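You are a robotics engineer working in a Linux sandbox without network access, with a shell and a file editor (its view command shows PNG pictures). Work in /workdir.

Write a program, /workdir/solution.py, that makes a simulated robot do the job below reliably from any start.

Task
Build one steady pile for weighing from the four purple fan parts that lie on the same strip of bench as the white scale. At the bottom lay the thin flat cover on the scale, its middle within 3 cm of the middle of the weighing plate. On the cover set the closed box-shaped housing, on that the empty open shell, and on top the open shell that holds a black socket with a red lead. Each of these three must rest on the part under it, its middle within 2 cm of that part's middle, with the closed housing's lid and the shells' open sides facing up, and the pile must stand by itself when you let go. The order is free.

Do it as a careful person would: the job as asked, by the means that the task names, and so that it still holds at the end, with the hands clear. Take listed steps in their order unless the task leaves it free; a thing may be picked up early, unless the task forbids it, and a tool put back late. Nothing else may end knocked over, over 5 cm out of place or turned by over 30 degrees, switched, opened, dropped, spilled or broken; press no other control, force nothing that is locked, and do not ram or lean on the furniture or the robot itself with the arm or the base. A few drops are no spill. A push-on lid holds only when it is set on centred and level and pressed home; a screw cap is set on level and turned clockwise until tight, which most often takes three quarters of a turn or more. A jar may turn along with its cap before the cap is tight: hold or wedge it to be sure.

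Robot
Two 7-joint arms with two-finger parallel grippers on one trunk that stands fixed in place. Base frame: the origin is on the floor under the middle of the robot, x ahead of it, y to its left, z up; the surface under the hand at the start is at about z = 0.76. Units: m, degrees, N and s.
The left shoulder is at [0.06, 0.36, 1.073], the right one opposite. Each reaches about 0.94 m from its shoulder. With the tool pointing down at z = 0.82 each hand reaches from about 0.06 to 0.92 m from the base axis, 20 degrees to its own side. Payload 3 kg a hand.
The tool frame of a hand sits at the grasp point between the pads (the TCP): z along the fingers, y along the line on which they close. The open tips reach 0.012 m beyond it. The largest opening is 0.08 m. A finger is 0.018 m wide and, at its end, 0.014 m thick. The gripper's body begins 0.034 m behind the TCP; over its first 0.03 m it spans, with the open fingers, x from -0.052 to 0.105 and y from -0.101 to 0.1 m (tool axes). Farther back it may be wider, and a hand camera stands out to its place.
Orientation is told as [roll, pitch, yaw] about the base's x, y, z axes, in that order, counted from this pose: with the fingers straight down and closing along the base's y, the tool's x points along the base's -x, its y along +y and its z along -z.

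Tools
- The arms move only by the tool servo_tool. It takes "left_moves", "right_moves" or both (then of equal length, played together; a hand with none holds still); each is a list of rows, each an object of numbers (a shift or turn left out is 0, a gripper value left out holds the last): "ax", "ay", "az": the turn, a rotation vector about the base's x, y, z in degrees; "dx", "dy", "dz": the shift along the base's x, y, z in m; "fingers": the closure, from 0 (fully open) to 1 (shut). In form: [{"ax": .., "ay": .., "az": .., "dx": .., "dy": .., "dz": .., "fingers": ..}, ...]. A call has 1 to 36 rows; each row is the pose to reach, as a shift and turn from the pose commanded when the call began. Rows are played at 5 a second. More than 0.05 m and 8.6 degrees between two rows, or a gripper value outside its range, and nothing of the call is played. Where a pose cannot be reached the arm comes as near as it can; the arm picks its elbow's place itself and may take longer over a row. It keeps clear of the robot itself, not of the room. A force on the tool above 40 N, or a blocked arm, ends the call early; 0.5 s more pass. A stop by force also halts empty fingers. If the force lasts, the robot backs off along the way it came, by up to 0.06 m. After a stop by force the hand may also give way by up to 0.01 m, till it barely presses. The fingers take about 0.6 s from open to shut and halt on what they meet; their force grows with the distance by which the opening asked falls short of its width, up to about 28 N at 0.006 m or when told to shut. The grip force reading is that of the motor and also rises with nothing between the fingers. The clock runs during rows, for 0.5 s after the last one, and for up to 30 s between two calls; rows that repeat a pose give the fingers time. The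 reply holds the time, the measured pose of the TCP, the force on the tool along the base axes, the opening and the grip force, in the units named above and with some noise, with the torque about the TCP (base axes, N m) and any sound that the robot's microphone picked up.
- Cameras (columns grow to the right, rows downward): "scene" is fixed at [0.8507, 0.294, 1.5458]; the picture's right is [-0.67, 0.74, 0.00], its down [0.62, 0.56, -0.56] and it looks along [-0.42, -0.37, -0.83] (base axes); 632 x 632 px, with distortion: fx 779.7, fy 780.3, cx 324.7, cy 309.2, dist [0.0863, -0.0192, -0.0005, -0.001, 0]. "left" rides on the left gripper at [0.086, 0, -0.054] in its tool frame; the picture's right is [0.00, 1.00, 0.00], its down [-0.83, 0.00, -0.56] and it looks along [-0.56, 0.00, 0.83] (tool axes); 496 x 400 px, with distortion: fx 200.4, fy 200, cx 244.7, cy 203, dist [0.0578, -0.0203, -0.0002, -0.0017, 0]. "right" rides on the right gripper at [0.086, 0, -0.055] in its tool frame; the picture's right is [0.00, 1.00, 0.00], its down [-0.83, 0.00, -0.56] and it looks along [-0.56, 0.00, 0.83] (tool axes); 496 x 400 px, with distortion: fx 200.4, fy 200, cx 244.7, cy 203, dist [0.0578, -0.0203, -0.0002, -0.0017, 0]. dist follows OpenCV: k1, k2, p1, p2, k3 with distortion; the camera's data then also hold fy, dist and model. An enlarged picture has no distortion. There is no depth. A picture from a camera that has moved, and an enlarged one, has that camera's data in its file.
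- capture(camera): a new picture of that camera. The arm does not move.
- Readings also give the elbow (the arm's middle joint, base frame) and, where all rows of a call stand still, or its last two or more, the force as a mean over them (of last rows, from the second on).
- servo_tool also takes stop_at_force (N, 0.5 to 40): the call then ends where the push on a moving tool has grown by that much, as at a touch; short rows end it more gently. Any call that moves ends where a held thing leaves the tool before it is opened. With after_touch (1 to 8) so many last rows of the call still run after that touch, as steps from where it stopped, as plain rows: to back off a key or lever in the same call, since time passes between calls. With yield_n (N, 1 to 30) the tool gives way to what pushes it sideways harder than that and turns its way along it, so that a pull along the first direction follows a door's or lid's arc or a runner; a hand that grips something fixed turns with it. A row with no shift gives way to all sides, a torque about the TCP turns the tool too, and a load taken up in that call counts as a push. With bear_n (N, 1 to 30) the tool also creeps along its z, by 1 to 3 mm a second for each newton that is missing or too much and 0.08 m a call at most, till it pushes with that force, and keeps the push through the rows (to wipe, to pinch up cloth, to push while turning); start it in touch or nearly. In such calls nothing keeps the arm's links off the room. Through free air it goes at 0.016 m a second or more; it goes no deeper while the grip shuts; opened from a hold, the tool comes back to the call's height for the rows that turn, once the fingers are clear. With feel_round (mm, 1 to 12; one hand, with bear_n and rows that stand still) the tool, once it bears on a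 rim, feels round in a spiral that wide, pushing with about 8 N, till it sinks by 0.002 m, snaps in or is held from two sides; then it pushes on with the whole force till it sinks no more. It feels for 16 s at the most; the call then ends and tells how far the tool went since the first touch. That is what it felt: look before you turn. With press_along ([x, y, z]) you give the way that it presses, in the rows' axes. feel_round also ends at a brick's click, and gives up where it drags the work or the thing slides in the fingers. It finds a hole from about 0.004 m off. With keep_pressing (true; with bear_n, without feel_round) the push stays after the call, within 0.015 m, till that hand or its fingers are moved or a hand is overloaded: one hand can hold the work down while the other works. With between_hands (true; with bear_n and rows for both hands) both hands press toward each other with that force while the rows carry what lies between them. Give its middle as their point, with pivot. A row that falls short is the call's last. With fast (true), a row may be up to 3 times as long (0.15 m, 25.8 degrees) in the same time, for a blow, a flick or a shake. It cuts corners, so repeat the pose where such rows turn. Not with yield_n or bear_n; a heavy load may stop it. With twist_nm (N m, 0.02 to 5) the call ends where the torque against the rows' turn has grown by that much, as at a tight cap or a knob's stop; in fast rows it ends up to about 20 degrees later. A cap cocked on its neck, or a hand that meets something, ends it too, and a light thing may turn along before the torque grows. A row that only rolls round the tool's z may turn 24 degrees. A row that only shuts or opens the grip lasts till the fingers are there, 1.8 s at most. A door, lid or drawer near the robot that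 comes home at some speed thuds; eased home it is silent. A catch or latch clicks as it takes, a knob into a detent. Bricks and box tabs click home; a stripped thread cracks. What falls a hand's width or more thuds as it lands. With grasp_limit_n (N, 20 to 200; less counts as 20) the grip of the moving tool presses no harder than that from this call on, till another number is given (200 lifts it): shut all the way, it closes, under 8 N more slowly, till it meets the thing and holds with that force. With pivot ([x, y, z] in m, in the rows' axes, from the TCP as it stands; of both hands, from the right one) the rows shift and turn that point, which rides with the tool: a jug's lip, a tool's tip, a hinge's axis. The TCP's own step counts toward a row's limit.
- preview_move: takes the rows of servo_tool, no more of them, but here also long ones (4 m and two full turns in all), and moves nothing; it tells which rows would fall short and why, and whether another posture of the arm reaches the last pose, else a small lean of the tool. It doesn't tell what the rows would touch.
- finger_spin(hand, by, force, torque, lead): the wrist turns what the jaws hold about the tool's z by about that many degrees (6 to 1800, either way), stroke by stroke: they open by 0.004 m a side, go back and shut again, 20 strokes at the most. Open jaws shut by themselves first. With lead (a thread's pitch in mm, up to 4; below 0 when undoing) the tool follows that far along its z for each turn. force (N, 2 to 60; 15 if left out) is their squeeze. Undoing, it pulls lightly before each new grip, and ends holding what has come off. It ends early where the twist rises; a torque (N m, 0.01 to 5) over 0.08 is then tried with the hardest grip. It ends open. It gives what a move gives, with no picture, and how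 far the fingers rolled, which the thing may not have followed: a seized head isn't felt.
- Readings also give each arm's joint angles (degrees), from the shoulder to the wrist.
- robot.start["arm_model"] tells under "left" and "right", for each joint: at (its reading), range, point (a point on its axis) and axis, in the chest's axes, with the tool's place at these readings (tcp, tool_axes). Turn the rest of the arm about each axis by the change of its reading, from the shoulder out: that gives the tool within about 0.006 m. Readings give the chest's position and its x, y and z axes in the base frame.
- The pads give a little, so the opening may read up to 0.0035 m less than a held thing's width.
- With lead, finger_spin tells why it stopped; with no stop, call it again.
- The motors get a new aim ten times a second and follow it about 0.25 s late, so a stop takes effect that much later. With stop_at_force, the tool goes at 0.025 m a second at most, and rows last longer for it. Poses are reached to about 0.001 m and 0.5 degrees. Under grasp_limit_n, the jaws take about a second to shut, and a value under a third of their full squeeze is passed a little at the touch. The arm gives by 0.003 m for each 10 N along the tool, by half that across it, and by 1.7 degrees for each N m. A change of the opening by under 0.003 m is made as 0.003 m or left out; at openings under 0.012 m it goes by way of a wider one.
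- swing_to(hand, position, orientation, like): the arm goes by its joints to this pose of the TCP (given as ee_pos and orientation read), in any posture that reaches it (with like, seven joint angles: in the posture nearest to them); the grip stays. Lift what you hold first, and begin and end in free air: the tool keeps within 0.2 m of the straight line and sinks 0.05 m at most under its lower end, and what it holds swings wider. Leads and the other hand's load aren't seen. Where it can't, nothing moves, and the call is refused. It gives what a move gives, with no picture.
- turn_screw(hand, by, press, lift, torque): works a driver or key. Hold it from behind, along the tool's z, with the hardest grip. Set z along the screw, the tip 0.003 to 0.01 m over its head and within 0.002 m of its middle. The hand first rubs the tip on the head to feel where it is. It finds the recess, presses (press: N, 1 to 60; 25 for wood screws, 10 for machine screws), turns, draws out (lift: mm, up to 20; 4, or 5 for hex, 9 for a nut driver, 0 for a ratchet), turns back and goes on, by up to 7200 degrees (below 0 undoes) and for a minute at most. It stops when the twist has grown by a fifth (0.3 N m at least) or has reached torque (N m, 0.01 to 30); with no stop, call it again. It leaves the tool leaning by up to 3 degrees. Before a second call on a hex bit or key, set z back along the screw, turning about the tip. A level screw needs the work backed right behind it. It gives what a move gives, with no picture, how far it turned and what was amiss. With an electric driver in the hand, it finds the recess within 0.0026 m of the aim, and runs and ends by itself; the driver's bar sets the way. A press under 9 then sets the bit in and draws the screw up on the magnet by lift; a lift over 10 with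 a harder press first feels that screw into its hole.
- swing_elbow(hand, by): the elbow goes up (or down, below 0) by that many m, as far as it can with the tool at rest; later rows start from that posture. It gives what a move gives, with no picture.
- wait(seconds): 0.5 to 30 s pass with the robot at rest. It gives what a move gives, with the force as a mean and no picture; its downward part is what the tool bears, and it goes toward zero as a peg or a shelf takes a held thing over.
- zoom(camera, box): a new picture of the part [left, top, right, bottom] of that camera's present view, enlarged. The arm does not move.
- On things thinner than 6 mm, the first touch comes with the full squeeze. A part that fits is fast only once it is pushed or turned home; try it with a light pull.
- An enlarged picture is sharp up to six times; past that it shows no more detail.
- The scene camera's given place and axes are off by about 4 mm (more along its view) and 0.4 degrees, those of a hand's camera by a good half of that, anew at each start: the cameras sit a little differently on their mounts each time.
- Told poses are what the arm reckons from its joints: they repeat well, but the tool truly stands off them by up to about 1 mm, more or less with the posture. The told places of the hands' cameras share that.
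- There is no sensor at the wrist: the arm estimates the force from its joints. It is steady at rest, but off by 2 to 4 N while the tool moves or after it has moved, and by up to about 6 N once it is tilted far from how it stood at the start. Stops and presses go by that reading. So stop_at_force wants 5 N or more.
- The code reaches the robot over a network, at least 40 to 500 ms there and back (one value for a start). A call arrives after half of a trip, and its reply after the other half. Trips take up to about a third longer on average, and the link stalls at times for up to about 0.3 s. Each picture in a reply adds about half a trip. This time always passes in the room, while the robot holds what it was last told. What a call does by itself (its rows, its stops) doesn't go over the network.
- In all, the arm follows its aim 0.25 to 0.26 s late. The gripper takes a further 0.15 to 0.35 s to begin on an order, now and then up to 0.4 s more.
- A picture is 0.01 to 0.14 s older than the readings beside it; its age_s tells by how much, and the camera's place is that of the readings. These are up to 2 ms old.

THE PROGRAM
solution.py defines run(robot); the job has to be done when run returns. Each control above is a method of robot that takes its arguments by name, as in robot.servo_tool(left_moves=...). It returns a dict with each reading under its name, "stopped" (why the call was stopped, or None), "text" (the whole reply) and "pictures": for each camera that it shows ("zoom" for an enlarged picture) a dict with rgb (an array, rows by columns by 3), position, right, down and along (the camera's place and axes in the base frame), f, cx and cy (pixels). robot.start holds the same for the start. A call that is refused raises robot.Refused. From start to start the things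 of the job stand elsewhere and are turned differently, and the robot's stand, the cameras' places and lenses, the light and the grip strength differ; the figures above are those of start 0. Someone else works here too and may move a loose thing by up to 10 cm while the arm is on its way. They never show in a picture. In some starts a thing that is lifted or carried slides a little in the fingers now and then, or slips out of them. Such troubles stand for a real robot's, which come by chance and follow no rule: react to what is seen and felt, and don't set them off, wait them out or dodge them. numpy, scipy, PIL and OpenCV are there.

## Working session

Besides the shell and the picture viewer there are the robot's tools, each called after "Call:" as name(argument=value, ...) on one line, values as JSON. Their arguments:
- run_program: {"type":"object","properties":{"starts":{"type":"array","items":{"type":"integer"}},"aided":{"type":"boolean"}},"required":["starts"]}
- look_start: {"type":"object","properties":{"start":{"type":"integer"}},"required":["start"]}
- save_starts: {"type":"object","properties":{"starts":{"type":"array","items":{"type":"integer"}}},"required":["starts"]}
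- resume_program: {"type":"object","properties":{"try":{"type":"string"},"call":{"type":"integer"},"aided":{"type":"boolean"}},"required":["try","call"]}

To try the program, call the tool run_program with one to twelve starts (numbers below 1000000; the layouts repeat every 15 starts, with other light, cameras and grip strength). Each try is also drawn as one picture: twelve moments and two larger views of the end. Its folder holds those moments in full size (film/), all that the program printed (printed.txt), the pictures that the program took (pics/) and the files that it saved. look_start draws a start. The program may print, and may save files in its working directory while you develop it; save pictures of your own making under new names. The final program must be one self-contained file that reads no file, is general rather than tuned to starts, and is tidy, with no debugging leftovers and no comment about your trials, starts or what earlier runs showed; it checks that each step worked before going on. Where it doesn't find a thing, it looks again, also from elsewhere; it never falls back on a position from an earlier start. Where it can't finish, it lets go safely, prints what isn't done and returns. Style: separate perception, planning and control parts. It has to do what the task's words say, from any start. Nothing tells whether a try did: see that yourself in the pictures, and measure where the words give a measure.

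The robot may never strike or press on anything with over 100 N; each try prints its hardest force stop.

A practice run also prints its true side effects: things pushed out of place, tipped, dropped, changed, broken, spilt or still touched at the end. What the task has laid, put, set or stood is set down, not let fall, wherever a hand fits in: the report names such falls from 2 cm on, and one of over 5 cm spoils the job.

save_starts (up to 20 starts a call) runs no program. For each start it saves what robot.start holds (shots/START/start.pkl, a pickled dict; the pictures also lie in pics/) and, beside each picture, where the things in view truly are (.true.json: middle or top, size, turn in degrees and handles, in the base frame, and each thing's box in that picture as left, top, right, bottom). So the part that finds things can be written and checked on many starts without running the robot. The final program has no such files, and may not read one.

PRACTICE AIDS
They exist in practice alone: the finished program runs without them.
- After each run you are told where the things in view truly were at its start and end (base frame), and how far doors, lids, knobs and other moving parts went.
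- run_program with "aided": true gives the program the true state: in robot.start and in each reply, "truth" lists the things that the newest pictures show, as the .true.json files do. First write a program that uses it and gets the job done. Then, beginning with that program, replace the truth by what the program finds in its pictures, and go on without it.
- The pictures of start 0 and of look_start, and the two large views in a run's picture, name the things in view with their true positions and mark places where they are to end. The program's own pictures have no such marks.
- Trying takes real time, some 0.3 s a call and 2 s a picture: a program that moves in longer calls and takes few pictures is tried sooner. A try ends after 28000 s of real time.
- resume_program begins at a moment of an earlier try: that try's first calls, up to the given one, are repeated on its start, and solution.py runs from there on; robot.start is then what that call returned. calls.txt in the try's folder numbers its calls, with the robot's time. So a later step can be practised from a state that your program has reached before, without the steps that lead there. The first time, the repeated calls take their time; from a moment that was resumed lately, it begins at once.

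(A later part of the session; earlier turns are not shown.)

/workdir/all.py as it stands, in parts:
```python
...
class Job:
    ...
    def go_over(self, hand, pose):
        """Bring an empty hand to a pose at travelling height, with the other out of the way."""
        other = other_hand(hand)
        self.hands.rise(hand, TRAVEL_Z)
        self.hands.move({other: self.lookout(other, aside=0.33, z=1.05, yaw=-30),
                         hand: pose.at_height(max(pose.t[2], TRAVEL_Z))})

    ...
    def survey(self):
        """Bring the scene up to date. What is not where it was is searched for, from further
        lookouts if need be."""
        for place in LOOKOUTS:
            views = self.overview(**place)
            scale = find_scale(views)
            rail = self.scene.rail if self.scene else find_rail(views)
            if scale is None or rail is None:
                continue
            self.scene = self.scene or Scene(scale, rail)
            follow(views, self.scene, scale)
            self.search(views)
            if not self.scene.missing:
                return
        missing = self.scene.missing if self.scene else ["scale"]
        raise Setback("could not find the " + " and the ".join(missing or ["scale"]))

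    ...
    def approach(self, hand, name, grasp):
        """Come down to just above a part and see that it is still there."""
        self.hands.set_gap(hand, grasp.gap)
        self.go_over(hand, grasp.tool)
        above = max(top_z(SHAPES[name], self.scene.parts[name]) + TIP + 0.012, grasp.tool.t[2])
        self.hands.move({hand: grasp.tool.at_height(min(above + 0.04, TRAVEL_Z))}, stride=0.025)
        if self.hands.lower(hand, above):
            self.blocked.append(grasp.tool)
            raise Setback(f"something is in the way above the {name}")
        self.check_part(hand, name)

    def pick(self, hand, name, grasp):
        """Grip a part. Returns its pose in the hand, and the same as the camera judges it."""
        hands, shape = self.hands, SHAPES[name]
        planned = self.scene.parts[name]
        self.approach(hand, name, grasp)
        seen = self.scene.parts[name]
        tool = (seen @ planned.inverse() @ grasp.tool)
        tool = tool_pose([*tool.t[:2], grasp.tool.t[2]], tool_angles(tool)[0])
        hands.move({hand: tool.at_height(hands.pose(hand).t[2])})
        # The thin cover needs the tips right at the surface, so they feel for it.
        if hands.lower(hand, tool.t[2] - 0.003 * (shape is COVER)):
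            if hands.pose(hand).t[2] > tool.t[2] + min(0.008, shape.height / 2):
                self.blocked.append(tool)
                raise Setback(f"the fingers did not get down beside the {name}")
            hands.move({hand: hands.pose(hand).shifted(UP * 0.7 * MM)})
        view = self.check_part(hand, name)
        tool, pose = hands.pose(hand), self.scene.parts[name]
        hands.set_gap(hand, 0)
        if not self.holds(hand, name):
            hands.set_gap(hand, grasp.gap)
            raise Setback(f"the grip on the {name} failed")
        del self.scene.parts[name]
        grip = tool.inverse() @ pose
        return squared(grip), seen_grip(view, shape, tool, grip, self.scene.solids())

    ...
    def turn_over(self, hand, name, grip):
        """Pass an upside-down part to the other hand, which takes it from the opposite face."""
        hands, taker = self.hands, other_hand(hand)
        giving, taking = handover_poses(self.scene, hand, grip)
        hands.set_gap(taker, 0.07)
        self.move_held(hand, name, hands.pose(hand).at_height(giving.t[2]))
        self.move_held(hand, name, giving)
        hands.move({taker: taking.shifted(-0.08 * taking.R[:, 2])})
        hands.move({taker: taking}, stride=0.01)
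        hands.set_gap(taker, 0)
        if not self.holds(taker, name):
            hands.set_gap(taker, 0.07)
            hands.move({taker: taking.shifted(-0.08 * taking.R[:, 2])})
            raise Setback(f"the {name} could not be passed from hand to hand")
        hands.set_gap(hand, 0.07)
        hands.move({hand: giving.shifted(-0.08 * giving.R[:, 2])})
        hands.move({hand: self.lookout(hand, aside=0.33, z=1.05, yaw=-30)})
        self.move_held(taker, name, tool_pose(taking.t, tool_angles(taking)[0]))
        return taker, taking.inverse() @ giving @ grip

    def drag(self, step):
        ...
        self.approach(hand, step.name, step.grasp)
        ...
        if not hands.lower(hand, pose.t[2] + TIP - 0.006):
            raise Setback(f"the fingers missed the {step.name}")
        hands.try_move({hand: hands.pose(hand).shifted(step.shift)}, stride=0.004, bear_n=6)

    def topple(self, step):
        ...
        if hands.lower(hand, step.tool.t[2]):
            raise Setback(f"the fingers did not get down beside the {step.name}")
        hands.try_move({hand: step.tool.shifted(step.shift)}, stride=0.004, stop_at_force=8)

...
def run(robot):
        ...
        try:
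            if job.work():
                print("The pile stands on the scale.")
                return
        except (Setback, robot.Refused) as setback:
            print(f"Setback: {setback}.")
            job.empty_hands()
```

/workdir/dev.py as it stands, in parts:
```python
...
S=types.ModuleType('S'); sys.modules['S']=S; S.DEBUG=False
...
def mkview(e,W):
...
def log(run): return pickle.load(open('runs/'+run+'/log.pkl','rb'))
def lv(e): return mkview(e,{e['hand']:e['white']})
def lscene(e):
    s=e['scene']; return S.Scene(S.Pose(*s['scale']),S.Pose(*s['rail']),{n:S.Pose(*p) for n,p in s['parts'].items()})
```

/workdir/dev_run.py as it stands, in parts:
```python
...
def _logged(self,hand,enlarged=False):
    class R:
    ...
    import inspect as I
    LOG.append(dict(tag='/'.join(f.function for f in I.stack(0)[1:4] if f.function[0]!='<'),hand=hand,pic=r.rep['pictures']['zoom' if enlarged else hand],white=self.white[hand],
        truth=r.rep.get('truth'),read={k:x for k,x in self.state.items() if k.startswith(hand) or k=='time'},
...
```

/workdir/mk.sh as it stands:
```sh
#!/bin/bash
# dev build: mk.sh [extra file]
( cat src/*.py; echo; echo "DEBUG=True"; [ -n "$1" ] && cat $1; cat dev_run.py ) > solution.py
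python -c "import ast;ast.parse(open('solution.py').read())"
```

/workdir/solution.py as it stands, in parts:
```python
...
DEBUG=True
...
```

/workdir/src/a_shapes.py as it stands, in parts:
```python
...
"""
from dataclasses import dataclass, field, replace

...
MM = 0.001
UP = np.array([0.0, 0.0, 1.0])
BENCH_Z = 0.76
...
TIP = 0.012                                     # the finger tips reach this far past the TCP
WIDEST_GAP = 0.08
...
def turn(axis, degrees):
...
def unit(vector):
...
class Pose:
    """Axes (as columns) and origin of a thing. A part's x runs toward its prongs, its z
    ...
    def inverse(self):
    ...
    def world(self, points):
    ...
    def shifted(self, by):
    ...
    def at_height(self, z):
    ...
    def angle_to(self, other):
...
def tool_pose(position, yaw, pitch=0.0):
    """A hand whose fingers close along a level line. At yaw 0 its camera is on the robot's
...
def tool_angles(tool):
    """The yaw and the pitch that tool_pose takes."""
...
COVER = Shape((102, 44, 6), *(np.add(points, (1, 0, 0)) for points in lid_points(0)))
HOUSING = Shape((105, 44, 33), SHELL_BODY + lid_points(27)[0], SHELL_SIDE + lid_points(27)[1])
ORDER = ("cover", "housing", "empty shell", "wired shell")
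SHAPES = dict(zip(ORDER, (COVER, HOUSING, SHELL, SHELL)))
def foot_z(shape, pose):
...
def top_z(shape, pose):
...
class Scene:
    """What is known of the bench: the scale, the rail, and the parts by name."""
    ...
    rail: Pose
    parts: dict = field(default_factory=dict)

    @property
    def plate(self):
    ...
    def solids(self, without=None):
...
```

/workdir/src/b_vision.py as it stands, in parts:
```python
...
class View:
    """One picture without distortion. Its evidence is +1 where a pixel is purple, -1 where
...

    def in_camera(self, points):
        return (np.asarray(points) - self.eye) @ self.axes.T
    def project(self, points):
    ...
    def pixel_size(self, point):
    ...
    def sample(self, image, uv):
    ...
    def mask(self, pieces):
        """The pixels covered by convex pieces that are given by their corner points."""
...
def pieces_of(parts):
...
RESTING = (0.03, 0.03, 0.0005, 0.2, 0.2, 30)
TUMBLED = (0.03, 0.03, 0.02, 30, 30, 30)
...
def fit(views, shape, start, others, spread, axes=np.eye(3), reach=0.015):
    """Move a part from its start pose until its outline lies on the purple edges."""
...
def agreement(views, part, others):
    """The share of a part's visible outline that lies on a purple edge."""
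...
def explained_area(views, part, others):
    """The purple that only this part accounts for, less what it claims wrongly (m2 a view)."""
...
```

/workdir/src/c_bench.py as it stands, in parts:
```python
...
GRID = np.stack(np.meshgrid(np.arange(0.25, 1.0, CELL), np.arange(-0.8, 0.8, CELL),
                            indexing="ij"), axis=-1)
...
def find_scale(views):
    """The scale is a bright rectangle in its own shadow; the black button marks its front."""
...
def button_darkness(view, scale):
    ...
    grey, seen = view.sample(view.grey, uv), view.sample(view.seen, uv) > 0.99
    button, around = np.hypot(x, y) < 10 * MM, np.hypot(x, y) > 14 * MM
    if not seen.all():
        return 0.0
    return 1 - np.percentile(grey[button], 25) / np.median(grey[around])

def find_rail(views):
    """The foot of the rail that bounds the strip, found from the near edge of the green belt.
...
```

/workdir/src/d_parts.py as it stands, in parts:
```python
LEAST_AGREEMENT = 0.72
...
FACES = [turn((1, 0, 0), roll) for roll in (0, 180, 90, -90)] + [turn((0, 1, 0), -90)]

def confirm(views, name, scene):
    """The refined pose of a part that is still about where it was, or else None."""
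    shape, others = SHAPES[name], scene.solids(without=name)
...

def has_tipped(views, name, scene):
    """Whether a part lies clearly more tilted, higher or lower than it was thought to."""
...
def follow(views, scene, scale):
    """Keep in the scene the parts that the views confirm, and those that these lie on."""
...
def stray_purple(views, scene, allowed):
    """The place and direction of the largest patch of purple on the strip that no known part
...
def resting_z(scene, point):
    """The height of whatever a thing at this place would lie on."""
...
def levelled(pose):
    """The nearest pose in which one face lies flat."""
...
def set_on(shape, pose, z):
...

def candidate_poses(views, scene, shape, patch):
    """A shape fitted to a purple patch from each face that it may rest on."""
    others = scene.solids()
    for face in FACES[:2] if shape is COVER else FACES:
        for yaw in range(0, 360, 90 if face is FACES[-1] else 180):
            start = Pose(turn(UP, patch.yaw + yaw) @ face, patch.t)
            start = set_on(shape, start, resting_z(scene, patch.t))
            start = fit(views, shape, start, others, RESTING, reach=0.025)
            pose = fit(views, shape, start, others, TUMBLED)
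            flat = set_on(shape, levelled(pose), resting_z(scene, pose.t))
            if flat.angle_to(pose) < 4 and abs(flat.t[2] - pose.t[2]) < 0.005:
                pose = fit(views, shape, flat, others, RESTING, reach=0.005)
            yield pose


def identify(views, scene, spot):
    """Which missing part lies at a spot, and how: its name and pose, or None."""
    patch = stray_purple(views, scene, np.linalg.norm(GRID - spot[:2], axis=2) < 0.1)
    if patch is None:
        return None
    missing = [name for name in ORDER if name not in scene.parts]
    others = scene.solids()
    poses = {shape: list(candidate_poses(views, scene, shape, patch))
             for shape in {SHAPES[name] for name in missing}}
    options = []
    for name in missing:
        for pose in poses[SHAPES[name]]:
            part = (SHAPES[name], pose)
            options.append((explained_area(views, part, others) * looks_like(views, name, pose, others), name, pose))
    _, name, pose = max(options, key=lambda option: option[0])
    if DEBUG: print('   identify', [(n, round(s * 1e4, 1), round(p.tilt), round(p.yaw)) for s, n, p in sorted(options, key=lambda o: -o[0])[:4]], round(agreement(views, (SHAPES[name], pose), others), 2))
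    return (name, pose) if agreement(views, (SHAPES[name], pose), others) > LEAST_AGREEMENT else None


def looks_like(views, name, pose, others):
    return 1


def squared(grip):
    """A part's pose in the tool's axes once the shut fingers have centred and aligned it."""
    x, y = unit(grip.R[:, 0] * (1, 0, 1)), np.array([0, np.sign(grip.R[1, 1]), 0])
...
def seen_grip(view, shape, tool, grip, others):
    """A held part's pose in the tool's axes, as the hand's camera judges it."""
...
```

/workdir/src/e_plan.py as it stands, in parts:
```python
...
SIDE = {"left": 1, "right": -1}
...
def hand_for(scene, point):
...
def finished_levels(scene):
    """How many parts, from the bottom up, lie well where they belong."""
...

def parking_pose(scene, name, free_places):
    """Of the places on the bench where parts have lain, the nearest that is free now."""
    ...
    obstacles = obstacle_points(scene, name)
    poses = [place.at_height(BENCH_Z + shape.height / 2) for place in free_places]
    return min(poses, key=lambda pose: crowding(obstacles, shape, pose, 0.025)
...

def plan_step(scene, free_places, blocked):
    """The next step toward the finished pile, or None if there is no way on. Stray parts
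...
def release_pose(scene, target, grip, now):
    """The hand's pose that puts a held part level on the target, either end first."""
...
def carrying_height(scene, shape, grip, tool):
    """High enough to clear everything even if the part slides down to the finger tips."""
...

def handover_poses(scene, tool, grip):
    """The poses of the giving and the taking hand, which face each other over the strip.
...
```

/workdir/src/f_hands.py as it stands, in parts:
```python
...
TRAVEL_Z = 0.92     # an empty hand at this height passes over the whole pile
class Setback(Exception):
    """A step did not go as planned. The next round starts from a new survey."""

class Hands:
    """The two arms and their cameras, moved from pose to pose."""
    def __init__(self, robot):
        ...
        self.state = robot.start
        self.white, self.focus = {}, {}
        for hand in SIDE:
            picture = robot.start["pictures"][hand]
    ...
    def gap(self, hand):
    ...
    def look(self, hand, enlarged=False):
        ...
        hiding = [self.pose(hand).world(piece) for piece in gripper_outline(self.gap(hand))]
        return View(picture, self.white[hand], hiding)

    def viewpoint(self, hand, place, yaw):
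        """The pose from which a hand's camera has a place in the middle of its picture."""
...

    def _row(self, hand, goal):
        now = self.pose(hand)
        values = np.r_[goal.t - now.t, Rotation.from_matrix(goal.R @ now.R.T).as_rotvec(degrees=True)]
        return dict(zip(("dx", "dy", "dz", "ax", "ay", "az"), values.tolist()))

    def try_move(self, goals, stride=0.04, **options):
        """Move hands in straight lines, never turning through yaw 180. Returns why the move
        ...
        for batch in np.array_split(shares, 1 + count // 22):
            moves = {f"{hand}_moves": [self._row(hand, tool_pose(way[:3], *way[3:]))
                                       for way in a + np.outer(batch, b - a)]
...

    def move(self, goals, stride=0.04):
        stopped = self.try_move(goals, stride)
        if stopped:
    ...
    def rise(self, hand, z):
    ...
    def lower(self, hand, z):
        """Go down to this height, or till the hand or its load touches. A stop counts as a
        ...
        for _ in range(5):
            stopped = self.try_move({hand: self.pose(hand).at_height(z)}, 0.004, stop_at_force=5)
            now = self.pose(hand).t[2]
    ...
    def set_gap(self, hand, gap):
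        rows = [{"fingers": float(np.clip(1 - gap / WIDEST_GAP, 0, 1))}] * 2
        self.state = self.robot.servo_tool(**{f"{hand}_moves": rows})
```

View /workdir/v/a.png

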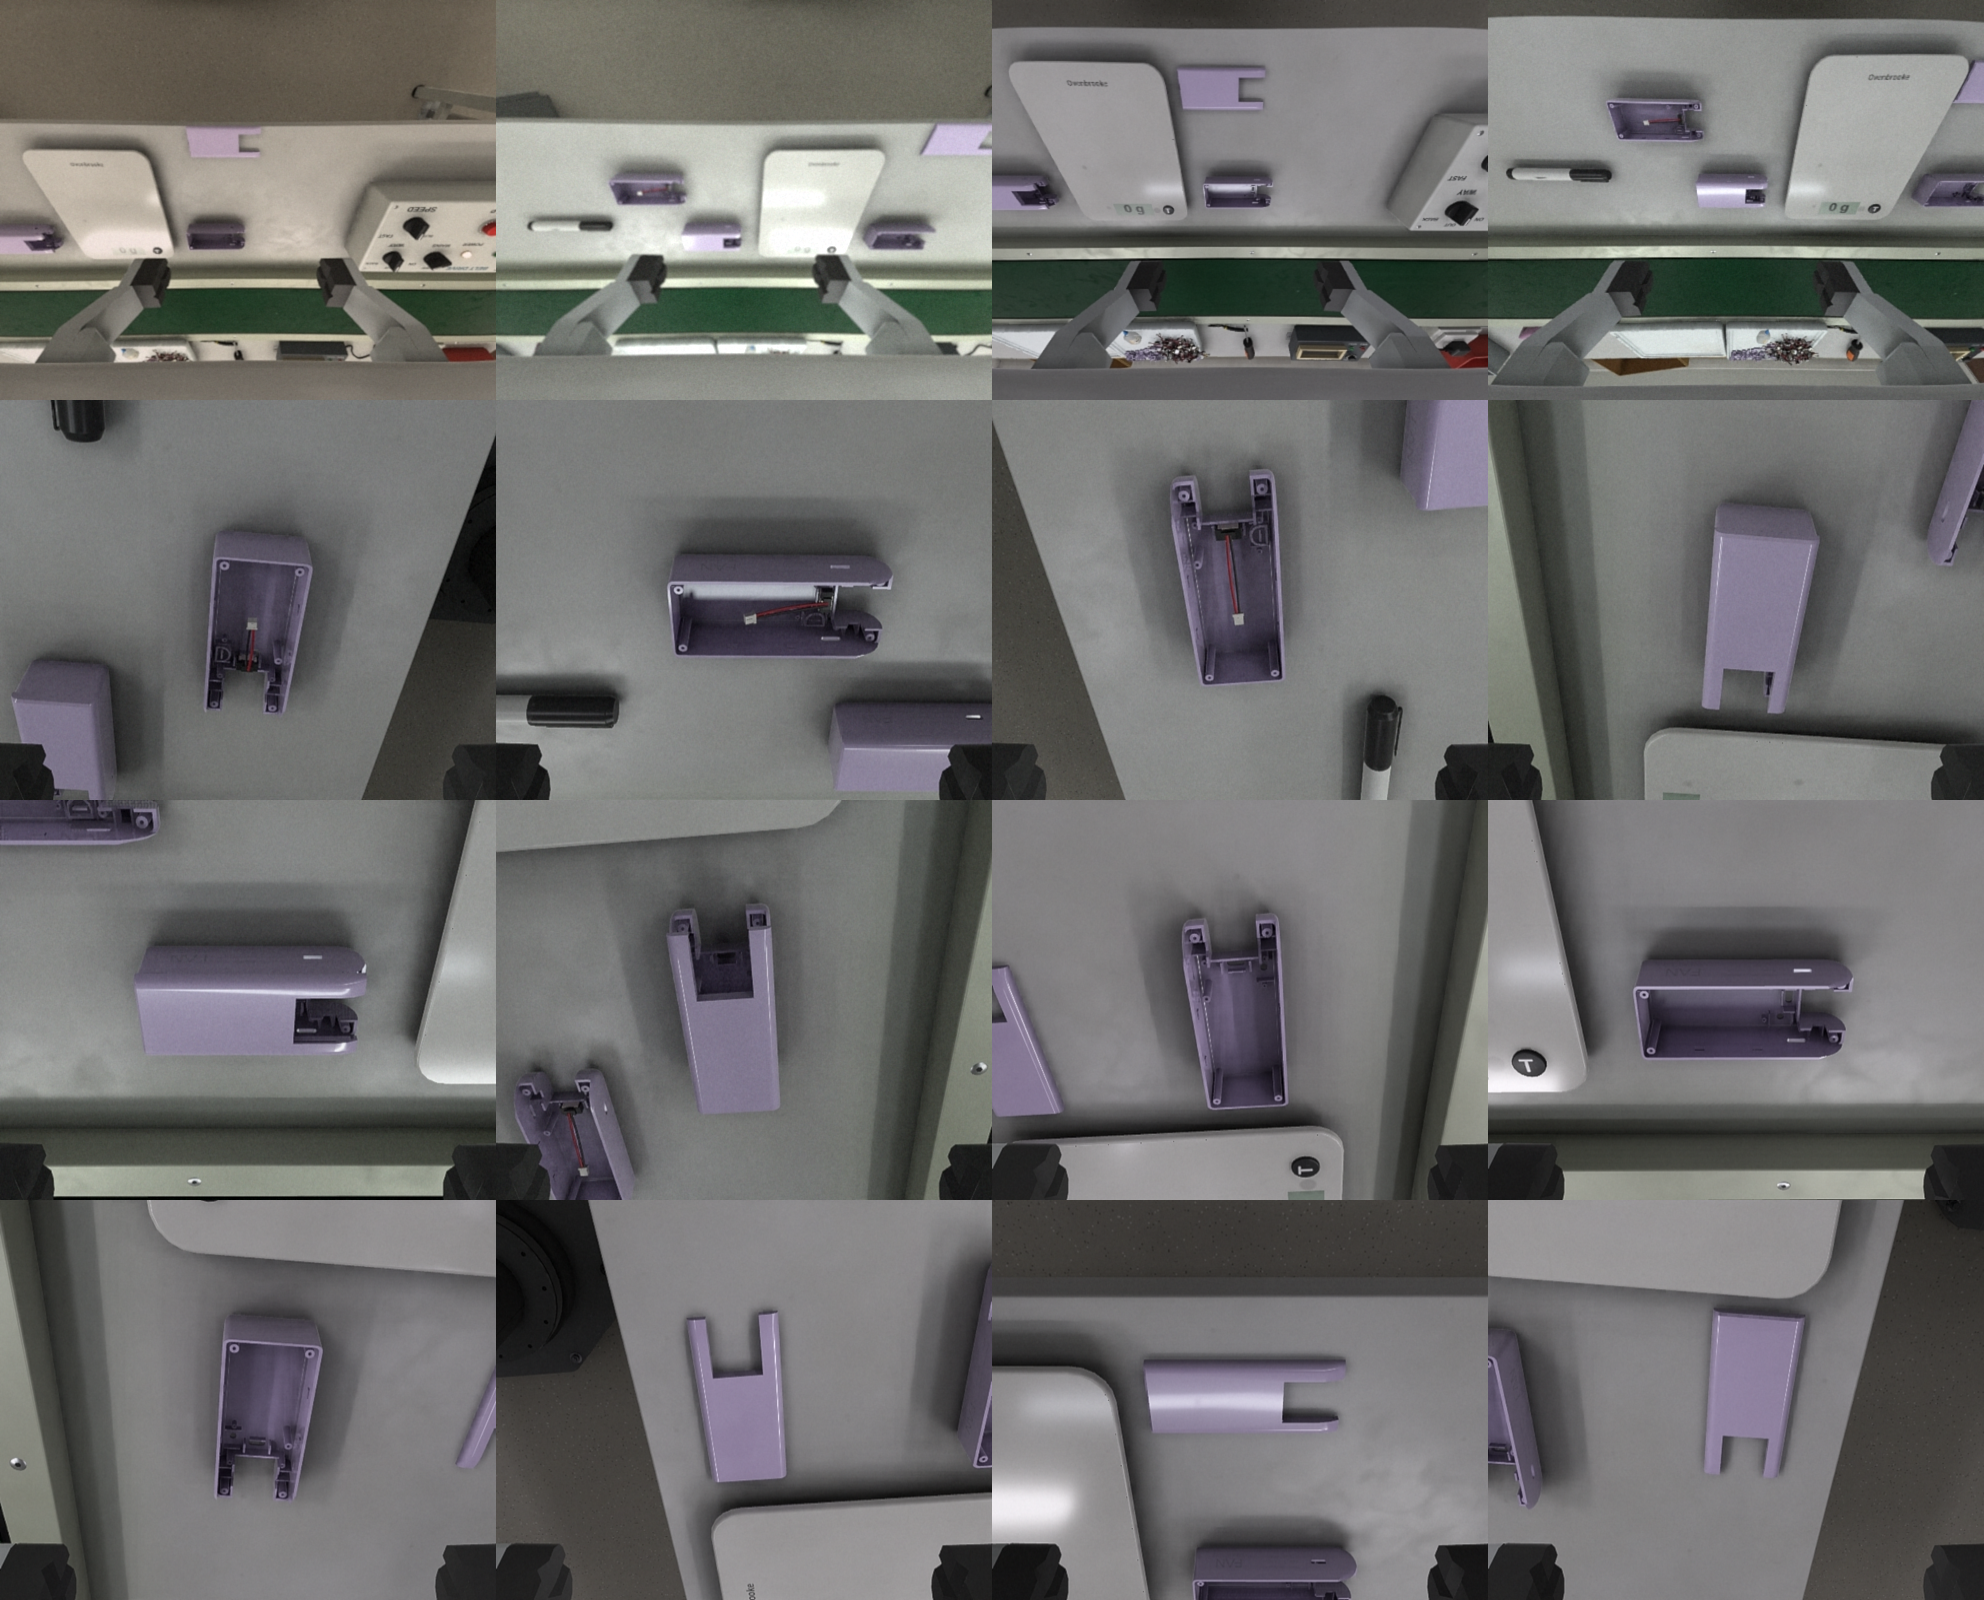

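```bash
cd /workdir; python - <<'E'
s=open('src/c_bench.py').read()
s=s.replace('''    button, around = np.hypot(x, y) < 10 * MM, np.hypot(x, y) > 14 * MM
    if not seen.all():
        return 0.0
''','''    button, around = (np.hypot(x, y) < 10 * MM) & seen, (np.hypot(x, y) > 14 * MM) & seen
    if min(button.sum(), around.sum()) < 150:
        return 0.0
''')
open('src/c_bench.py','w').write(s)

s=open('src/d_parts.py').read()
a=s.index('def candidate_poses'); b=s.index('def squared')
s=s[:a]+'''def candidate_poses(views, scene, shape, patch):
    """A shape fitted to a purple patch from each face that it may rest on. Fits that end in
    the air or in the bench are left out."""
    others = scene.solids()
    for face in FACES[:2] if shape is COVER else FACES:
        for yaw in range(0, 360, 90 if face is FACES[-1] else 180):
            start = Pose(turn(UP, patch.yaw + yaw) @ face, patch.t)
            start = set_on(shape, start, resting_z(scene, patch.t))
            start = fit(views, shape, start, others, RESTING, reach=0.025)
            pose = fit(views, shape, start, others, TUMBLED)
            flat = set_on(shape, levelled(pose), resting_z(scene, pose.t))
            if flat.angle_to(pose) < 4 and abs(flat.t[2] - pose.t[2]) < 0.007:
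                pose = fit(views, shape, flat, others, RESTING, reach=0.005)
            air = min(point[2] - resting_z(scene, point) for point in pose.world(shape.filling[::7]))
            if air < 0.007 and foot_z(shape, pose) > BENCH_Z - 0.007:
                yield pose


def face_kind(views, shape, pose, sign):
    """What a box's upper (sign 1) or lower (-1) face shows: "open" with its screw posts, a
    "lid" with its deep notch, or a "plain" bottom. None if no view shows that face."""
    x, y = np.mgrid[-46:30, -16:17] * MM
    points = pose.world(np.dstack([x, y, np.full(x.shape, sign * shape.height / 2)]))
    roughness, notch = [], []
    for view in views:
        if sign * pose.R[:, 2] @ unit(view.eye - pose.t) > 0.35:
            shade = np.log(view.sample(view.grey, view.project(points)) + 5)
            slope = np.abs(np.gradient(cv2.GaussianBlur(shade, (0, 0), 0.8), axis=0))
            roughness.append(np.percentile(slope[x < 12 * MM], 97))
            inner, outer = (np.median(shade[(abs(x - at) < 3.5 * MM) & (abs(y) < 10 * MM)])
                            for at in (12 * MM, 25 * MM))
            notch.append(inner - outer)
    if not roughness:
        return None
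    if DEBUG > 1: print('      face', sign, np.round(roughness, 3), np.round(notch, 2))
    return "open" if np.median(roughness) > 0.045 else "lid" if max(notch) > 0.4 else "plain"


def shows_red(views, part, others):
    """Whether a red lead is seen within a part."""
    areas = []
    for view in views:
        inside = view.mask(pieces_of([part])) & ~view.mask(pieces_of(others)) & view.seen
        red = (view.tint[..., 0] > 0.35) & (view.tint[..., 0] - view.tint[..., 1] > 0.2)
        areas.append((red & inside).sum() * view.pixel_size(part[1].t) ** 2)
    if DEBUG > 1: print('      red', np.round(np.array(areas) / MM ** 2))
    return max(areas) > 15 * MM ** 2


def mismatches(views, name, pose, others):
    """In how many points the looks of a fitted part differ from those of the named part."""
    shape = SHAPES[name]
    if shape is COVER:
        return 0
    top, bottom = (face_kind(views, shape, pose, sign) for sign in (1, -1))
    count = (top not in (None, "lid" if shape is HOUSING else "open")) + (bottom not in (None, "plain"))
    if "open" in (top, bottom):
        count += shows_red(views, (shape, pose), others) != (name == "wired shell")
    return count


def identify(views, scene, spot):
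    """Which missing part lies at a spot, and how: its name and pose, or None."""
    patch = stray_purple(views, scene, np.linalg.norm(GRID - spot[:2], axis=2) < 0.1)
    if patch is None:
        return None
    others = scene.solids()
    options = []
    for shape in {SHAPES[name] for name in scene.missing}:
        for pose in candidate_poses(views, scene, shape, patch):
            area = explained_area(views, (shape, pose), others)
            options += [(area * 0.88 ** mismatches(views, name, pose, others), name, pose)
                        for name in scene.missing if SHAPES[name] is shape]
    if DEBUG: print('   identify', [(n, round(s * 1e4, 1), round(p.tilt), round(p.yaw)) for s, n, p in sorted(options, key=lambda o: -o[0])[:4]])
    return max(options, key=lambda option: option[0])[1:] if options else None


def mount_error(views, part, others):
    """How far one camera sits from its told place, in its own axes, judged by how its views
    from different sides disagree about where a resting part is."""
    shape, pose = part
    shifts = [fit([view], shape, pose, others, RESTING, reach=0.008).t - pose.t for view in views]
    matrix = np.vstack([np.c_[np.eye(3)[:, :2], -view.axes.T] for view in views])
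    return np.linalg.lstsq(matrix, np.concatenate(shifts), rcond=None)[0][2:]


'''+s[b:]
open('src/d_parts.py','w').write(s)

s=open('src/b_vision.py').read()
s=s.replace('''    def in_camera(self''','''    def correct(self, mount_error):
        self.eye = self.eye + mount_error @ self.axes

    def in_camera(self''')
open('src/b_vision.py','w').write(s)

s=open('src/f_hands.py').read()
s=s.replace("        self.white, self.focus = {}, {}\n","        self.mount_error = {hand: np.zeros(3) for hand in SIDE}\n        self.white, self.focus = {}, {}\n")
s=s.replace("        return View(picture, self.white[hand], hiding)\n","        view = View(picture, self.white[hand], hiding)\n        view.correct(self.mount_error[hand])\n        return view\n")
s=s.replace("at_height(z)}, 0.004, stop","at_height(z)}, 0.003, stop")
open('src/f_hands.py','w').write(s)

s=open('src/e_plan.py').read()
a=s.index('def handover_poses')
s=s[:a]+'''def handover_poses(scene, giver, grip):
    """The poses of a giving and a taking hand that face each other over the strip. The taker
    grips the same two sides, a little more than a finger's width along the part."""
    side = SIDE[giver]
    giving = tool_pose([scene.plate[0], scene.plate[1] + side * 0.16, 0.96], side * 90, -90)
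    place = giving.world((np.copysign(0.025, grip.t[0]), 0, grip.t[2] + 0.004))
    return giving, tool_pose(place, -side * 90, -90)
'''
open('src/e_plan.py','w').write(s)
E
cat > src/g_job.py <<'E'


LOOKOUTS = ({}, dict(aside=0.3, back=0.0, z=1.08), dict(aside=0.2, back=-0.03, z=1.0, yaw=-70),
            dict(aside=0.2, back=0.1, z=1.12, yaw=30))
OUT_OF_THE_WAY = dict(aside=0.33, z=1.05, yaw=-30)
MOST_ROUNDS = 24


def other_hand(hand):
    return "right" if hand == "left" else "left"


class Surveyor:
    """Takes the hands' cameras round the bench and keeps the scene up to date."""

    def __init__(self, hands):
        self.hands = hands
        self.scene = None

    def lookout(self, hand, aside=0.17, back=0.03, z=0.99, yaw=0):
        middle = self.scene.plate if self.scene else (0.65, 0.0)
        return tool_pose([middle[0] - back, middle[1] + SIDE[hand] * aside, z], SIDE[hand] * yaw)

    def go_over(self, hand, pose):
        """Bring an empty hand to a pose at travelling height, with the other out of the way."""
        other = other_hand(hand)
        for each in SIDE:
            self.hands.rise(each, TRAVEL_Z)
        self.hands.move({other: self.lookout(other, **OUT_OF_THE_WAY),
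                         hand: pose.at_height(max(pose.t[2], TRAVEL_Z))})

    def overview(self, **place):
        for hand in SIDE:
            self.hands.rise(hand, TRAVEL_Z)
        self.hands.move({hand: self.lookout(hand, **place) for hand in SIDE}, gap=WIDEST_GAP)
        return [self.hands.look(hand) for hand in SIDE]

    def survey(self):
        """Find all four parts. What is not where it was is searched for, from further
        lookouts if need be."""
        for place in LOOKOUTS:
            views = self.overview(**place)
            scale = find_scale(views)
            rail = self.scene.rail if self.scene else find_rail(views)
            if scale is None or rail is None:
                missing = ["scale"]
                continue
            self.scene = self.scene or Scene(scale, rail)
            follow(views, self.scene, scale)
            allowed = np.ones(GRID.shape[:2], bool)
            while self.scene.missing and (patch := stray_purple(views, self.scene, allowed)):
                if not self.inspect(patch.t):
                    allowed &= np.linalg.norm(GRID - patch.t[:2], axis=2) > 0.06
            missing = self.scene.missing
            if not missing:
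                return self.scene
        raise Setback("could not find the " + " and the ".join(missing))

    def inspect(self, spot):
        """Look at a spot closely from three sides and add the part there to the scene."""
        hands, scene = self.hands, self.scene
        hand, views = hand_for(scene, spot), []
        for yaw in (-95, 0, 95):
            self.go_over(hand, hands.viewpoint(hand, spot, yaw * SIDE[hand]))
            views.append(hands.look(hand, enlarged=True))
        found = identify(views, scene, spot)
        if found is None:
            return False
        name, pose = found
        error = mount_error(views, (SHAPES[name], pose), scene.solids())
        for view in views:
            view.correct(error)
        pose = confirm(views, SHAPES[name], pose, scene.solids())
        if DEBUG: print('   found', name, pose and pose.t, error * 1000)
        if pose is None:
            return False
        if pose.tilt < 1 and np.linalg.norm((pose.t - scene.plate)[:2]) > 0.15:
            hands.mount_error[hand] += error
            scene.free_places.append(pose)
        scene.parts[name] = pose
        return True

    def check(self, hand, name):
        """See from close by that a part is still there, and refine its pose."""
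        view = self.hands.look(hand)
        pose = confirm([view], SHAPES[name], self.scene.parts.pop(name), self.scene.solids())
        if pose is None:
            raise Setback(f"the {name} is not where it was")
        self.scene.parts[name] = pose
        return view


@dataclass
class Load:
    """A held part: its pose in the tool's axes, and that pose as the hand's camera judged it."""
    hand: str
    name: str
    grip: Pose
    judged: Pose


class Job:
    """Carries out the planned steps, one a round."""

    def __init__(self, robot):
        self.hands = Hands(robot)
        self.eyes = Surveyor(self.hands)
        self.blocked = []
        self.gripping = set()

    @property
    def scene(self):
        return self.eyes.scene

    def do_round(self):
        """Survey the bench and take one step. Returns whether the pile stands finished."""
        scene = self.eyes.survey()
        if finished_levels(scene) == len(ORDER):
            return True
        step = plan_step(scene, self.blocked)
        if step is None:
            raise Setback("the next part cannot be taken where it lies")
        hand = hand_for(scene, scene.parts[step.name].t)
        if DEBUG: print(round(self.hands.state['time']), type(step).__name__, step.name, scene.parts[step.name].t, getattr(step, 'grasp', None) and (tool_angles(step.grasp.tool), step.grasp.tool.t, round(float(step.grasp.gap), 3)))
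        {Carry: self.carry, Drag: self.drag, Topple: self.topple}[type(step)](hand, step)
        return False

    def approach(self, hand, name, grasp):
        """Come down to just above a part and see that it is still there."""
        self.hands.set_gap(hand, grasp.gap)
        self.eyes.go_over(hand, grasp.tool)
        above = max(top_z(SHAPES[name], self.scene.parts[name]) + TIP + 0.012, grasp.tool.t[2])
        self.hands.move({hand: grasp.tool.at_height(min(above + 0.04, TRAVEL_Z))}, stride=0.025)
        if self.hands.lower(hand, above):
            self.blocked.append(grasp.tool)
            raise Setback(f"something is in the way above the {name}")
        self.eyes.check(hand, name)

    def pick(self, hand, name, grasp):
        hands, shape, parts = self.hands, SHAPES[name], self.scene.parts
        on_part = parts[name].inverse() @ grasp.tool
        self.approach(hand, name, grasp)
        tool = parts[name] @ on_part
        tool = tool_pose([*tool.t[:2], grasp.tool.t[2]], tool_angles(tool)[0])
        hands.move({hand: tool.at_height(hands.pose(hand).t[2])})
        # The thin cover needs the tips right at the surface, so they feel for it.
        if hands.lower(hand, tool.t[2] - 0.003 * (shape is COVER)):
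            if hands.pose(hand).t[2] > tool.t[2] + min(0.008, shape.height / 2):
                self.blocked.append(tool)
                raise Setback(f"the fingers did not get down beside the {name}")
            hands.move({hand: hands.pose(hand).shifted(UP * 0.7 * MM)})
        view = self.eyes.check(hand, name)
        tool = hands.pose(hand)
        grip = tool.inverse() @ parts.pop(name)
        if DEBUG: print('   grip at', tool.t, grip.t * 1000)
        if not self.shut(hand, name):
            self.blocked.append(tool)
            raise Setback(f"the grip on the {name} failed")
        return Load(hand, name, squared(grip), seen_grip(view, shape, tool, grip, self.scene.solids()))

    def shut(self, hand, name):
        self.gripping.add(hand)
        self.hands.set_gap(hand, 0)
        return self.holds(hand, name)

    def holds(self, hand, name):
        return -0.006 < self.hands.gap(hand) - SHAPES[name].size[1] < 0.004

    def let_go(self, hand):
        self.hands.set_gap(hand, max(self.hands.gap(hand) + 0.018, 0.03))
        self.gripping.discard(hand)

    def move_load(self, load, tool):
        try:
            self.hands.move({load.hand: tool}, stride=0.02)
        finally:
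            if not self.holds(load.hand, load.name):
                raise Setback(f"the {load.name} slipped out of the fingers")

    def check_load(self, load):
        """See how far a held part has slid in the fingers."""
        view, tool = self.hands.look(load.hand), self.hands.pose(load.hand)
        judged = seen_grip(view, SHAPES[load.name], tool, load.judged, self.scene.solids())
        grip = judged @ load.judged.inverse() @ load.grip
        if DEBUG: print('   slide', np.round((grip.t - load.grip.t) * 1000), round(grip.angle_to(load.grip), 1))
        return replace(load, grip=grip, judged=judged)

    def carry(self, hand, step):
        hands, scene, shape = self.hands, self.scene, SHAPES[step.name]
        load = self.pick(hand, step.name, step.grasp)
        tool = hands.pose(hand)
        self.move_load(load, tool.at_height(carrying_height(scene, shape, load.grip, tool)))
        if load.grip.R[2, 2] > 0 and shape is not COVER:
            load = self.turn_over(load)
        tool = hands.pose(load.hand)
        goal = release_pose(scene, step.target, load.grip, tool)
        self.move_load(load, goal.at_height(tool.t[2]))
        load = self.check_load(load)
        goal = release_pose(scene, step.target, load.grip, goal)
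        self.move_load(load, goal.at_height(tool.t[2]))
        if not hands.lower(load.hand, goal.t[2] - 0.012):
            raise Setback(f"nothing is under the {step.name}")
        if not self.holds(load.hand, step.name):
            raise Setback(f"the {step.name} slipped out of the fingers")
        laid = hands.pose(load.hand) @ load.grip
        if DEBUG: print('   laid', (laid.t - step.target.t) * 1000)
        self.let_go(load.hand)
        scene.parts[step.name] = levelled(laid).at_height(step.target.t[2])

    def turn_over(self, load):
        """Pass an upside-down part to the other hand, which takes it from the opposite face."""
        hands, giver, taker = self.hands, load.hand, other_hand(load.hand)
        giving, _ = handover_poses(self.scene, giver, load.grip)
        self.move_load(load, hands.pose(giver).at_height(giving.t[2]))
        self.move_load(load, giving)
        load = self.check_load(load)
        _, taking = handover_poses(self.scene, giver, load.grip)
        hands.move({taker: taking.shifted(-0.07 * taking.R[:, 2])}, gap=0.07)
        hands.move({taker: taking}, stride=0.008)
        if self.shut(taker, load.name):
            grip = taking.inverse() @ giving @ load.grip
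            load = Load(taker, load.name, grip, grip)
        free = other_hand(load.hand)
        self.let_go(free)
        hands.move({free: hands.pose(free).shifted(-0.07 * hands.pose(free).R[:, 2])})
        hands.move({free: self.eyes.lookout(free, **OUT_OF_THE_WAY)})
        if free == taker:
            raise Setback(f"the {load.name} could not be passed from hand to hand")
        self.move_load(load, tool_pose(taking.t, tool_angles(taking)[0]))
        return load

    def drag(self, hand, step):
        hands = self.hands
        self.approach(hand, step.name, step.grasp)
        pose = self.scene.parts.pop(step.name)
        if not hands.lower(hand, pose.t[2] + TIP - 0.006):
            raise Setback(f"the fingers missed the {step.name}")
        hands.try_move({hand: hands.pose(hand).shifted(step.shift)}, stride=0.004, bear_n=6)

    def topple(self, hand, step):
        hands = self.hands
        del self.scene.parts[step.name]
        hands.set_gap(hand, 0)
        self.eyes.go_over(hand, step.tool)
        if hands.lower(hand, step.tool.t[2]):
            raise Setback(f"the fingers did not get down beside the {step.name}")
        hands.try_move({hand: step.tool.shifted(step.shift)}, stride=0.004, stop_at_force=8)

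    def empty_hands(self):
        """After a setback, set down whatever is still between the fingers."""
        hands = self.hands
        for hand in list(self.gripping):
            with suppress(Setback):
                hands.set_gap(hand, 0)
                if hands.gap(hand) > 0.002:
                    tool = hands.pose(hand)
                    hands.move({hand: tool_pose(tool.t, tool_angles(tool)[0])})
                    hands.lower(hand, BENCH_Z + TIP)
            self.let_go(hand)


def run(robot):
    job = Job(robot)
    for _ in range(MOST_ROUNDS):
        try:
            job.empty_hands()
            if job.do_round():
                print("The pile stands on the scale.")
                return
        except (Setback, robot.Refused) as setback:
            print(f"Setback: {setback}.")
E
python - <<'E'
import re
def sub(f,*pairs):
    s=open(f).read()
    for a,b in pairs:
        assert a in s,(f,a); s=s.replace(a,b)
    open(f,'w').write(s)
sub('src/a_shapes.py',("from dataclasses","from contextlib import suppress\nfrom dataclasses"),
 ("    parts: dict = field(default_factory=dict)\n","    parts: dict = field(default_factory=dict)\n    free_places: list = field(default_factory=list)     # where parts have lain on the bench\n"))
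sub('src/e_plan.py',("parking_pose(scene, name, free_places)","parking_pose(scene, name)"),("for place in free_places","for place in scene.free_places"),("plan_step(scene, free_places, blocked)","plan_step(scene, blocked)"))
s=open('src/d_parts.py').read()
a=s.index('def confirm'); b=s.index('def has_tipped')
s=s[:a]+'''def confirm(views, shape, expected, others):
    """The refined pose of a part that is about where it is expected, or else None."""
    pose = fit(views, shape, expected, others, RESTING)
    if DEBUG: print(f'   confirm {shape.height} {agreement(views, (shape, pose), others):.2f}', np.round((pose.t - expected.t) * 1000))
    return pose if agreement(views, (shape, pose), others) > LEAST_AGREEMENT else None


'''+s[b:]
s=s.replace("confirm(views, name, scene)\n","confirm(views, SHAPES[name], scene.parts[name], scene.solids(name))\n")
open('src/d_parts.py','w').write(s)
sub('src/f_hands.py',("    def try_move(self, goals, stride=0.04, **options):","    def try_move(self, goals, stride=0.04, gap=None, **options):"),
 ("    def _row(self, hand, goal):","    def _row(self, hand, goal, gap):"),
 ('''        return dict(zip(("dx", "dy", "dz", "ax", "ay", "az"), values.tolist()))''','''        row = dict(zip(("dx", "dy", "dz", "ax", "ay", "az"), values.tolist()))
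        return row if gap is None else row | finger_row(gap)'''),
 ("tool_pose(way[:3], *way[3:]))","tool_pose(way[:3], *way[3:]), gap)"),
 ("    def move(self, goals, stride=0.04):\n        stopped = self.try_move(goals, stride)","    def move(self, goals, stride=0.04, gap=None):\n        stopped = self.try_move(goals, stride, gap)"),
 ('''        rows = [{"fingers": float(np.clip(1 - gap / WIDEST_GAP, 0, 1))}] * 2
        self.state = self.robot.servo_tool(**{f"{hand}_moves": rows})''','''        self.state = self.robot.servo_tool(**{f"{hand}_moves": [finger_row(gap)] * 2})'''),
 ('class Hands:','''def finger_row(gap):
    return {"fingers": float(np.clip(1 - gap / WIDEST_GAP, 0, 1))}


class Hands:'''))
sub('dev_run.py',("white=self.white[hand],","white=self.white[hand],mount=self.mount_error[hand].copy(),"))
sub('dev.py',("def lv(e): return mkview(e,{e['hand']:e['white']})","def lv(e):\n    v=mkview(e,{e['hand']:e['white']}); v.correct(e.get('mount',np.zeros(3))); return v"))
E
cat > t5.py <<'E'
from dev import *
import time
for run in ('008_start8','008_start21'):
    L=log(run); sc=lscene(L[2]); 
    for i in range(2,14,3):
        vs=[lv(e) for e in L[i:i+3]]; S.DEBUG=1
        spot=vs[1].eye+0.26*vs[1].axes[2]; t0=time.time()
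        n,p=S.identify(vs,sc,spot); S.DEBUG=2; S.mismatches(vs,n,p,sc.solids()); S.DEBUG=0
        a=S.agreement(vs,(S.SHAPES[n],p),sc.solids()); e=S.mount_error(vs,(S.SHAPES[n],p),sc.solids())
        for v in vs: v.correct(e)
        p=S.confirm(vs,S.SHAPES[n],p,sc.solids())
        print(n,np.round(p.t*1000),e*1000,f'{a:.2f} {S.agreement(vs,(S.SHAPES[n],p),sc.solids()):.2f} {time.time()-t0:.1f}s'); sc.parts[n]=p
E
python t5.py
```

```text
   identify [('housing', 42.8, 0, 90), ('empty shell', 37.3, 0, 90), ('wired shell', 37.3, 0, 90), ('housing', 36.8, 180, 90)]
      face 1 [0. 0. 0.] [0.4 1.1 1. ]
housing [ 685. -220.  777.] [-0.3 -0.  -0.2] 0.99 0.99 7.3s
   identify [('wired shell', np.float64(35.5), 0, 90), ('empty shell', np.float64(31.2), 0, 90), ('wired shell', np.float64(27.8), 0, -90), ('cover', 27.7, 180, 89)]
      face 1 [0.2 0.1 0.1] [-0.4  0.1  0.1]
      red [43. 68. 52.]
wired shell [ 585. -310.  773.] [-0.7  0.1 -0.1] 0.98 0.98 5.1s
   identify [('empty shell', np.float64(42.0), 0, 91), ('empty shell', np.float64(33.6), 6, -90), ('cover', 30.4, 180, 89), ('cover', 29.0, 9, 89)]
      face 1 [0.1 0.1 0.1] [-0.   0.2 -0.3]
      red [0. 0. 0.]
empty shell [685. 120. 775.] [0.6 0.4 1.3] 1.00 1.00 5.3s
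   identify [('cover', 29.4, 0, 90), ('cover', 29.2, 180, 90), ('cover', 18.9, 180, -90), ('cover', 18.6, 0, -90)]
cover [605. 180. 765.] [0.5 0.2 1.4] 1.00 1.00 2.8s
   identify [('wired shell', np.float64(37.7), 0, 90), ('empty shell', np.float64(33.2), 0, 90), ('wired shell', np.float64(29.2), 6, -90), ('housing', np.float64(27.6), 0, 90)]
      face 1 [0.2 0.2 0.1] [-0.4  0.1  0.1]
      red [49. 84. 61.]
wired shell [ 535. -260.  774.] [-0.   1.3  2.1] 0.97 0.99 6.3s
   identify [('housing', 45.1, 0, 90), ('housing', 39.3, 180, 90), ('empty shell', 38.5, 0, 90), ('empty shell', np.float64(37.8), 0, -91)]
      face 1 [0. 0. 0.] [0.5 1.3 1. ]
housing [ 635. -170.  777.] [0.  0.9 2.3] 0.98 0.98 7.6s
   identify [('empty shell', np.float64(36.8), 0, 88), ('cover', 30.5, 180, 90), ('empty shell', np.float64(30.0), 6, -92), ('empty shell', np.float64(21.1), 86, 88)]
      face 1 [0.1 0.2 0.2] [ 0.   0.1 -0.3]
      red [0. 0. 0.]
empty shell [636. 171. 775.] [-2.  -0.7 -1.2] 0.93 1.00 6.3s
   identify [('cover', 25.6, 0, 90), ('cover', 24.9, 180, 90), ('cover', 15.3, 180, -90), ('cover', 15.2, 0, -90)]
cover [497. 150. 764.] [-2.1 -1.3 -1. ] 0.81 1.00 3.5s
```

```bash
cd /workdir; sed -i 's/^RESTING = .*/RESTING = (0.03, 0.03, 0.00005, 0.02, 0.02, 30)\nLEVEL = (0.01, 0.01, 0.002, 0.02, 0.02, 5)/' src/b_vision.py
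sed -i 's/others, RESTING, reach=0.008).t - pose.t/others, LEVEL, reach=0.008).t - pose.t/; s/round(s \* 1e4, 1), round(p.tilt)/round(float(s) * 1e4, 1), round(p.tilt)/' src/d_parts.py
cat >> dev_run.py <<'E'
import builtins
_f=open('dbg.txt','w')
def print(*a):
    builtins.print(*a,file=_f,flush=True)
    if str(a[0])[:3] in('Set','The','Not'): builtins.print(*a)
E
python t5.py | grep -v '^   '; ./mk.sh
```

```text
housing [ 685. -220.  777.] [-0.3 -0.3 -0.2] 0.99 0.99 7.5s
wired shell [ 585. -310.  773.] [-0.7  0.3 -0.7] 0.97 0.98 6.1s
empty shell [685. 120. 774.] [ 0.7 -0.2  4.7] 0.99 1.00 7.3s
cover [605. 180. 763.] [ 0.5 -0.8  6.1] 1.00 1.00 3.3s
wired shell [ 536. -260.  773.] [-0.   1.5  4.9] 0.96 0.99 6.7s
housing [ 635. -170.  777.] [0.1 0.8 5.6] 0.97 0.98 9.6s
empty shell [636. 171. 774.] [-2.  -1.5 -2. ] 0.76 1.00 6.3s
cover [497. 150. 763.] [-2.2 -0.4 -3.2] 0.97 0.99 3.7s
```

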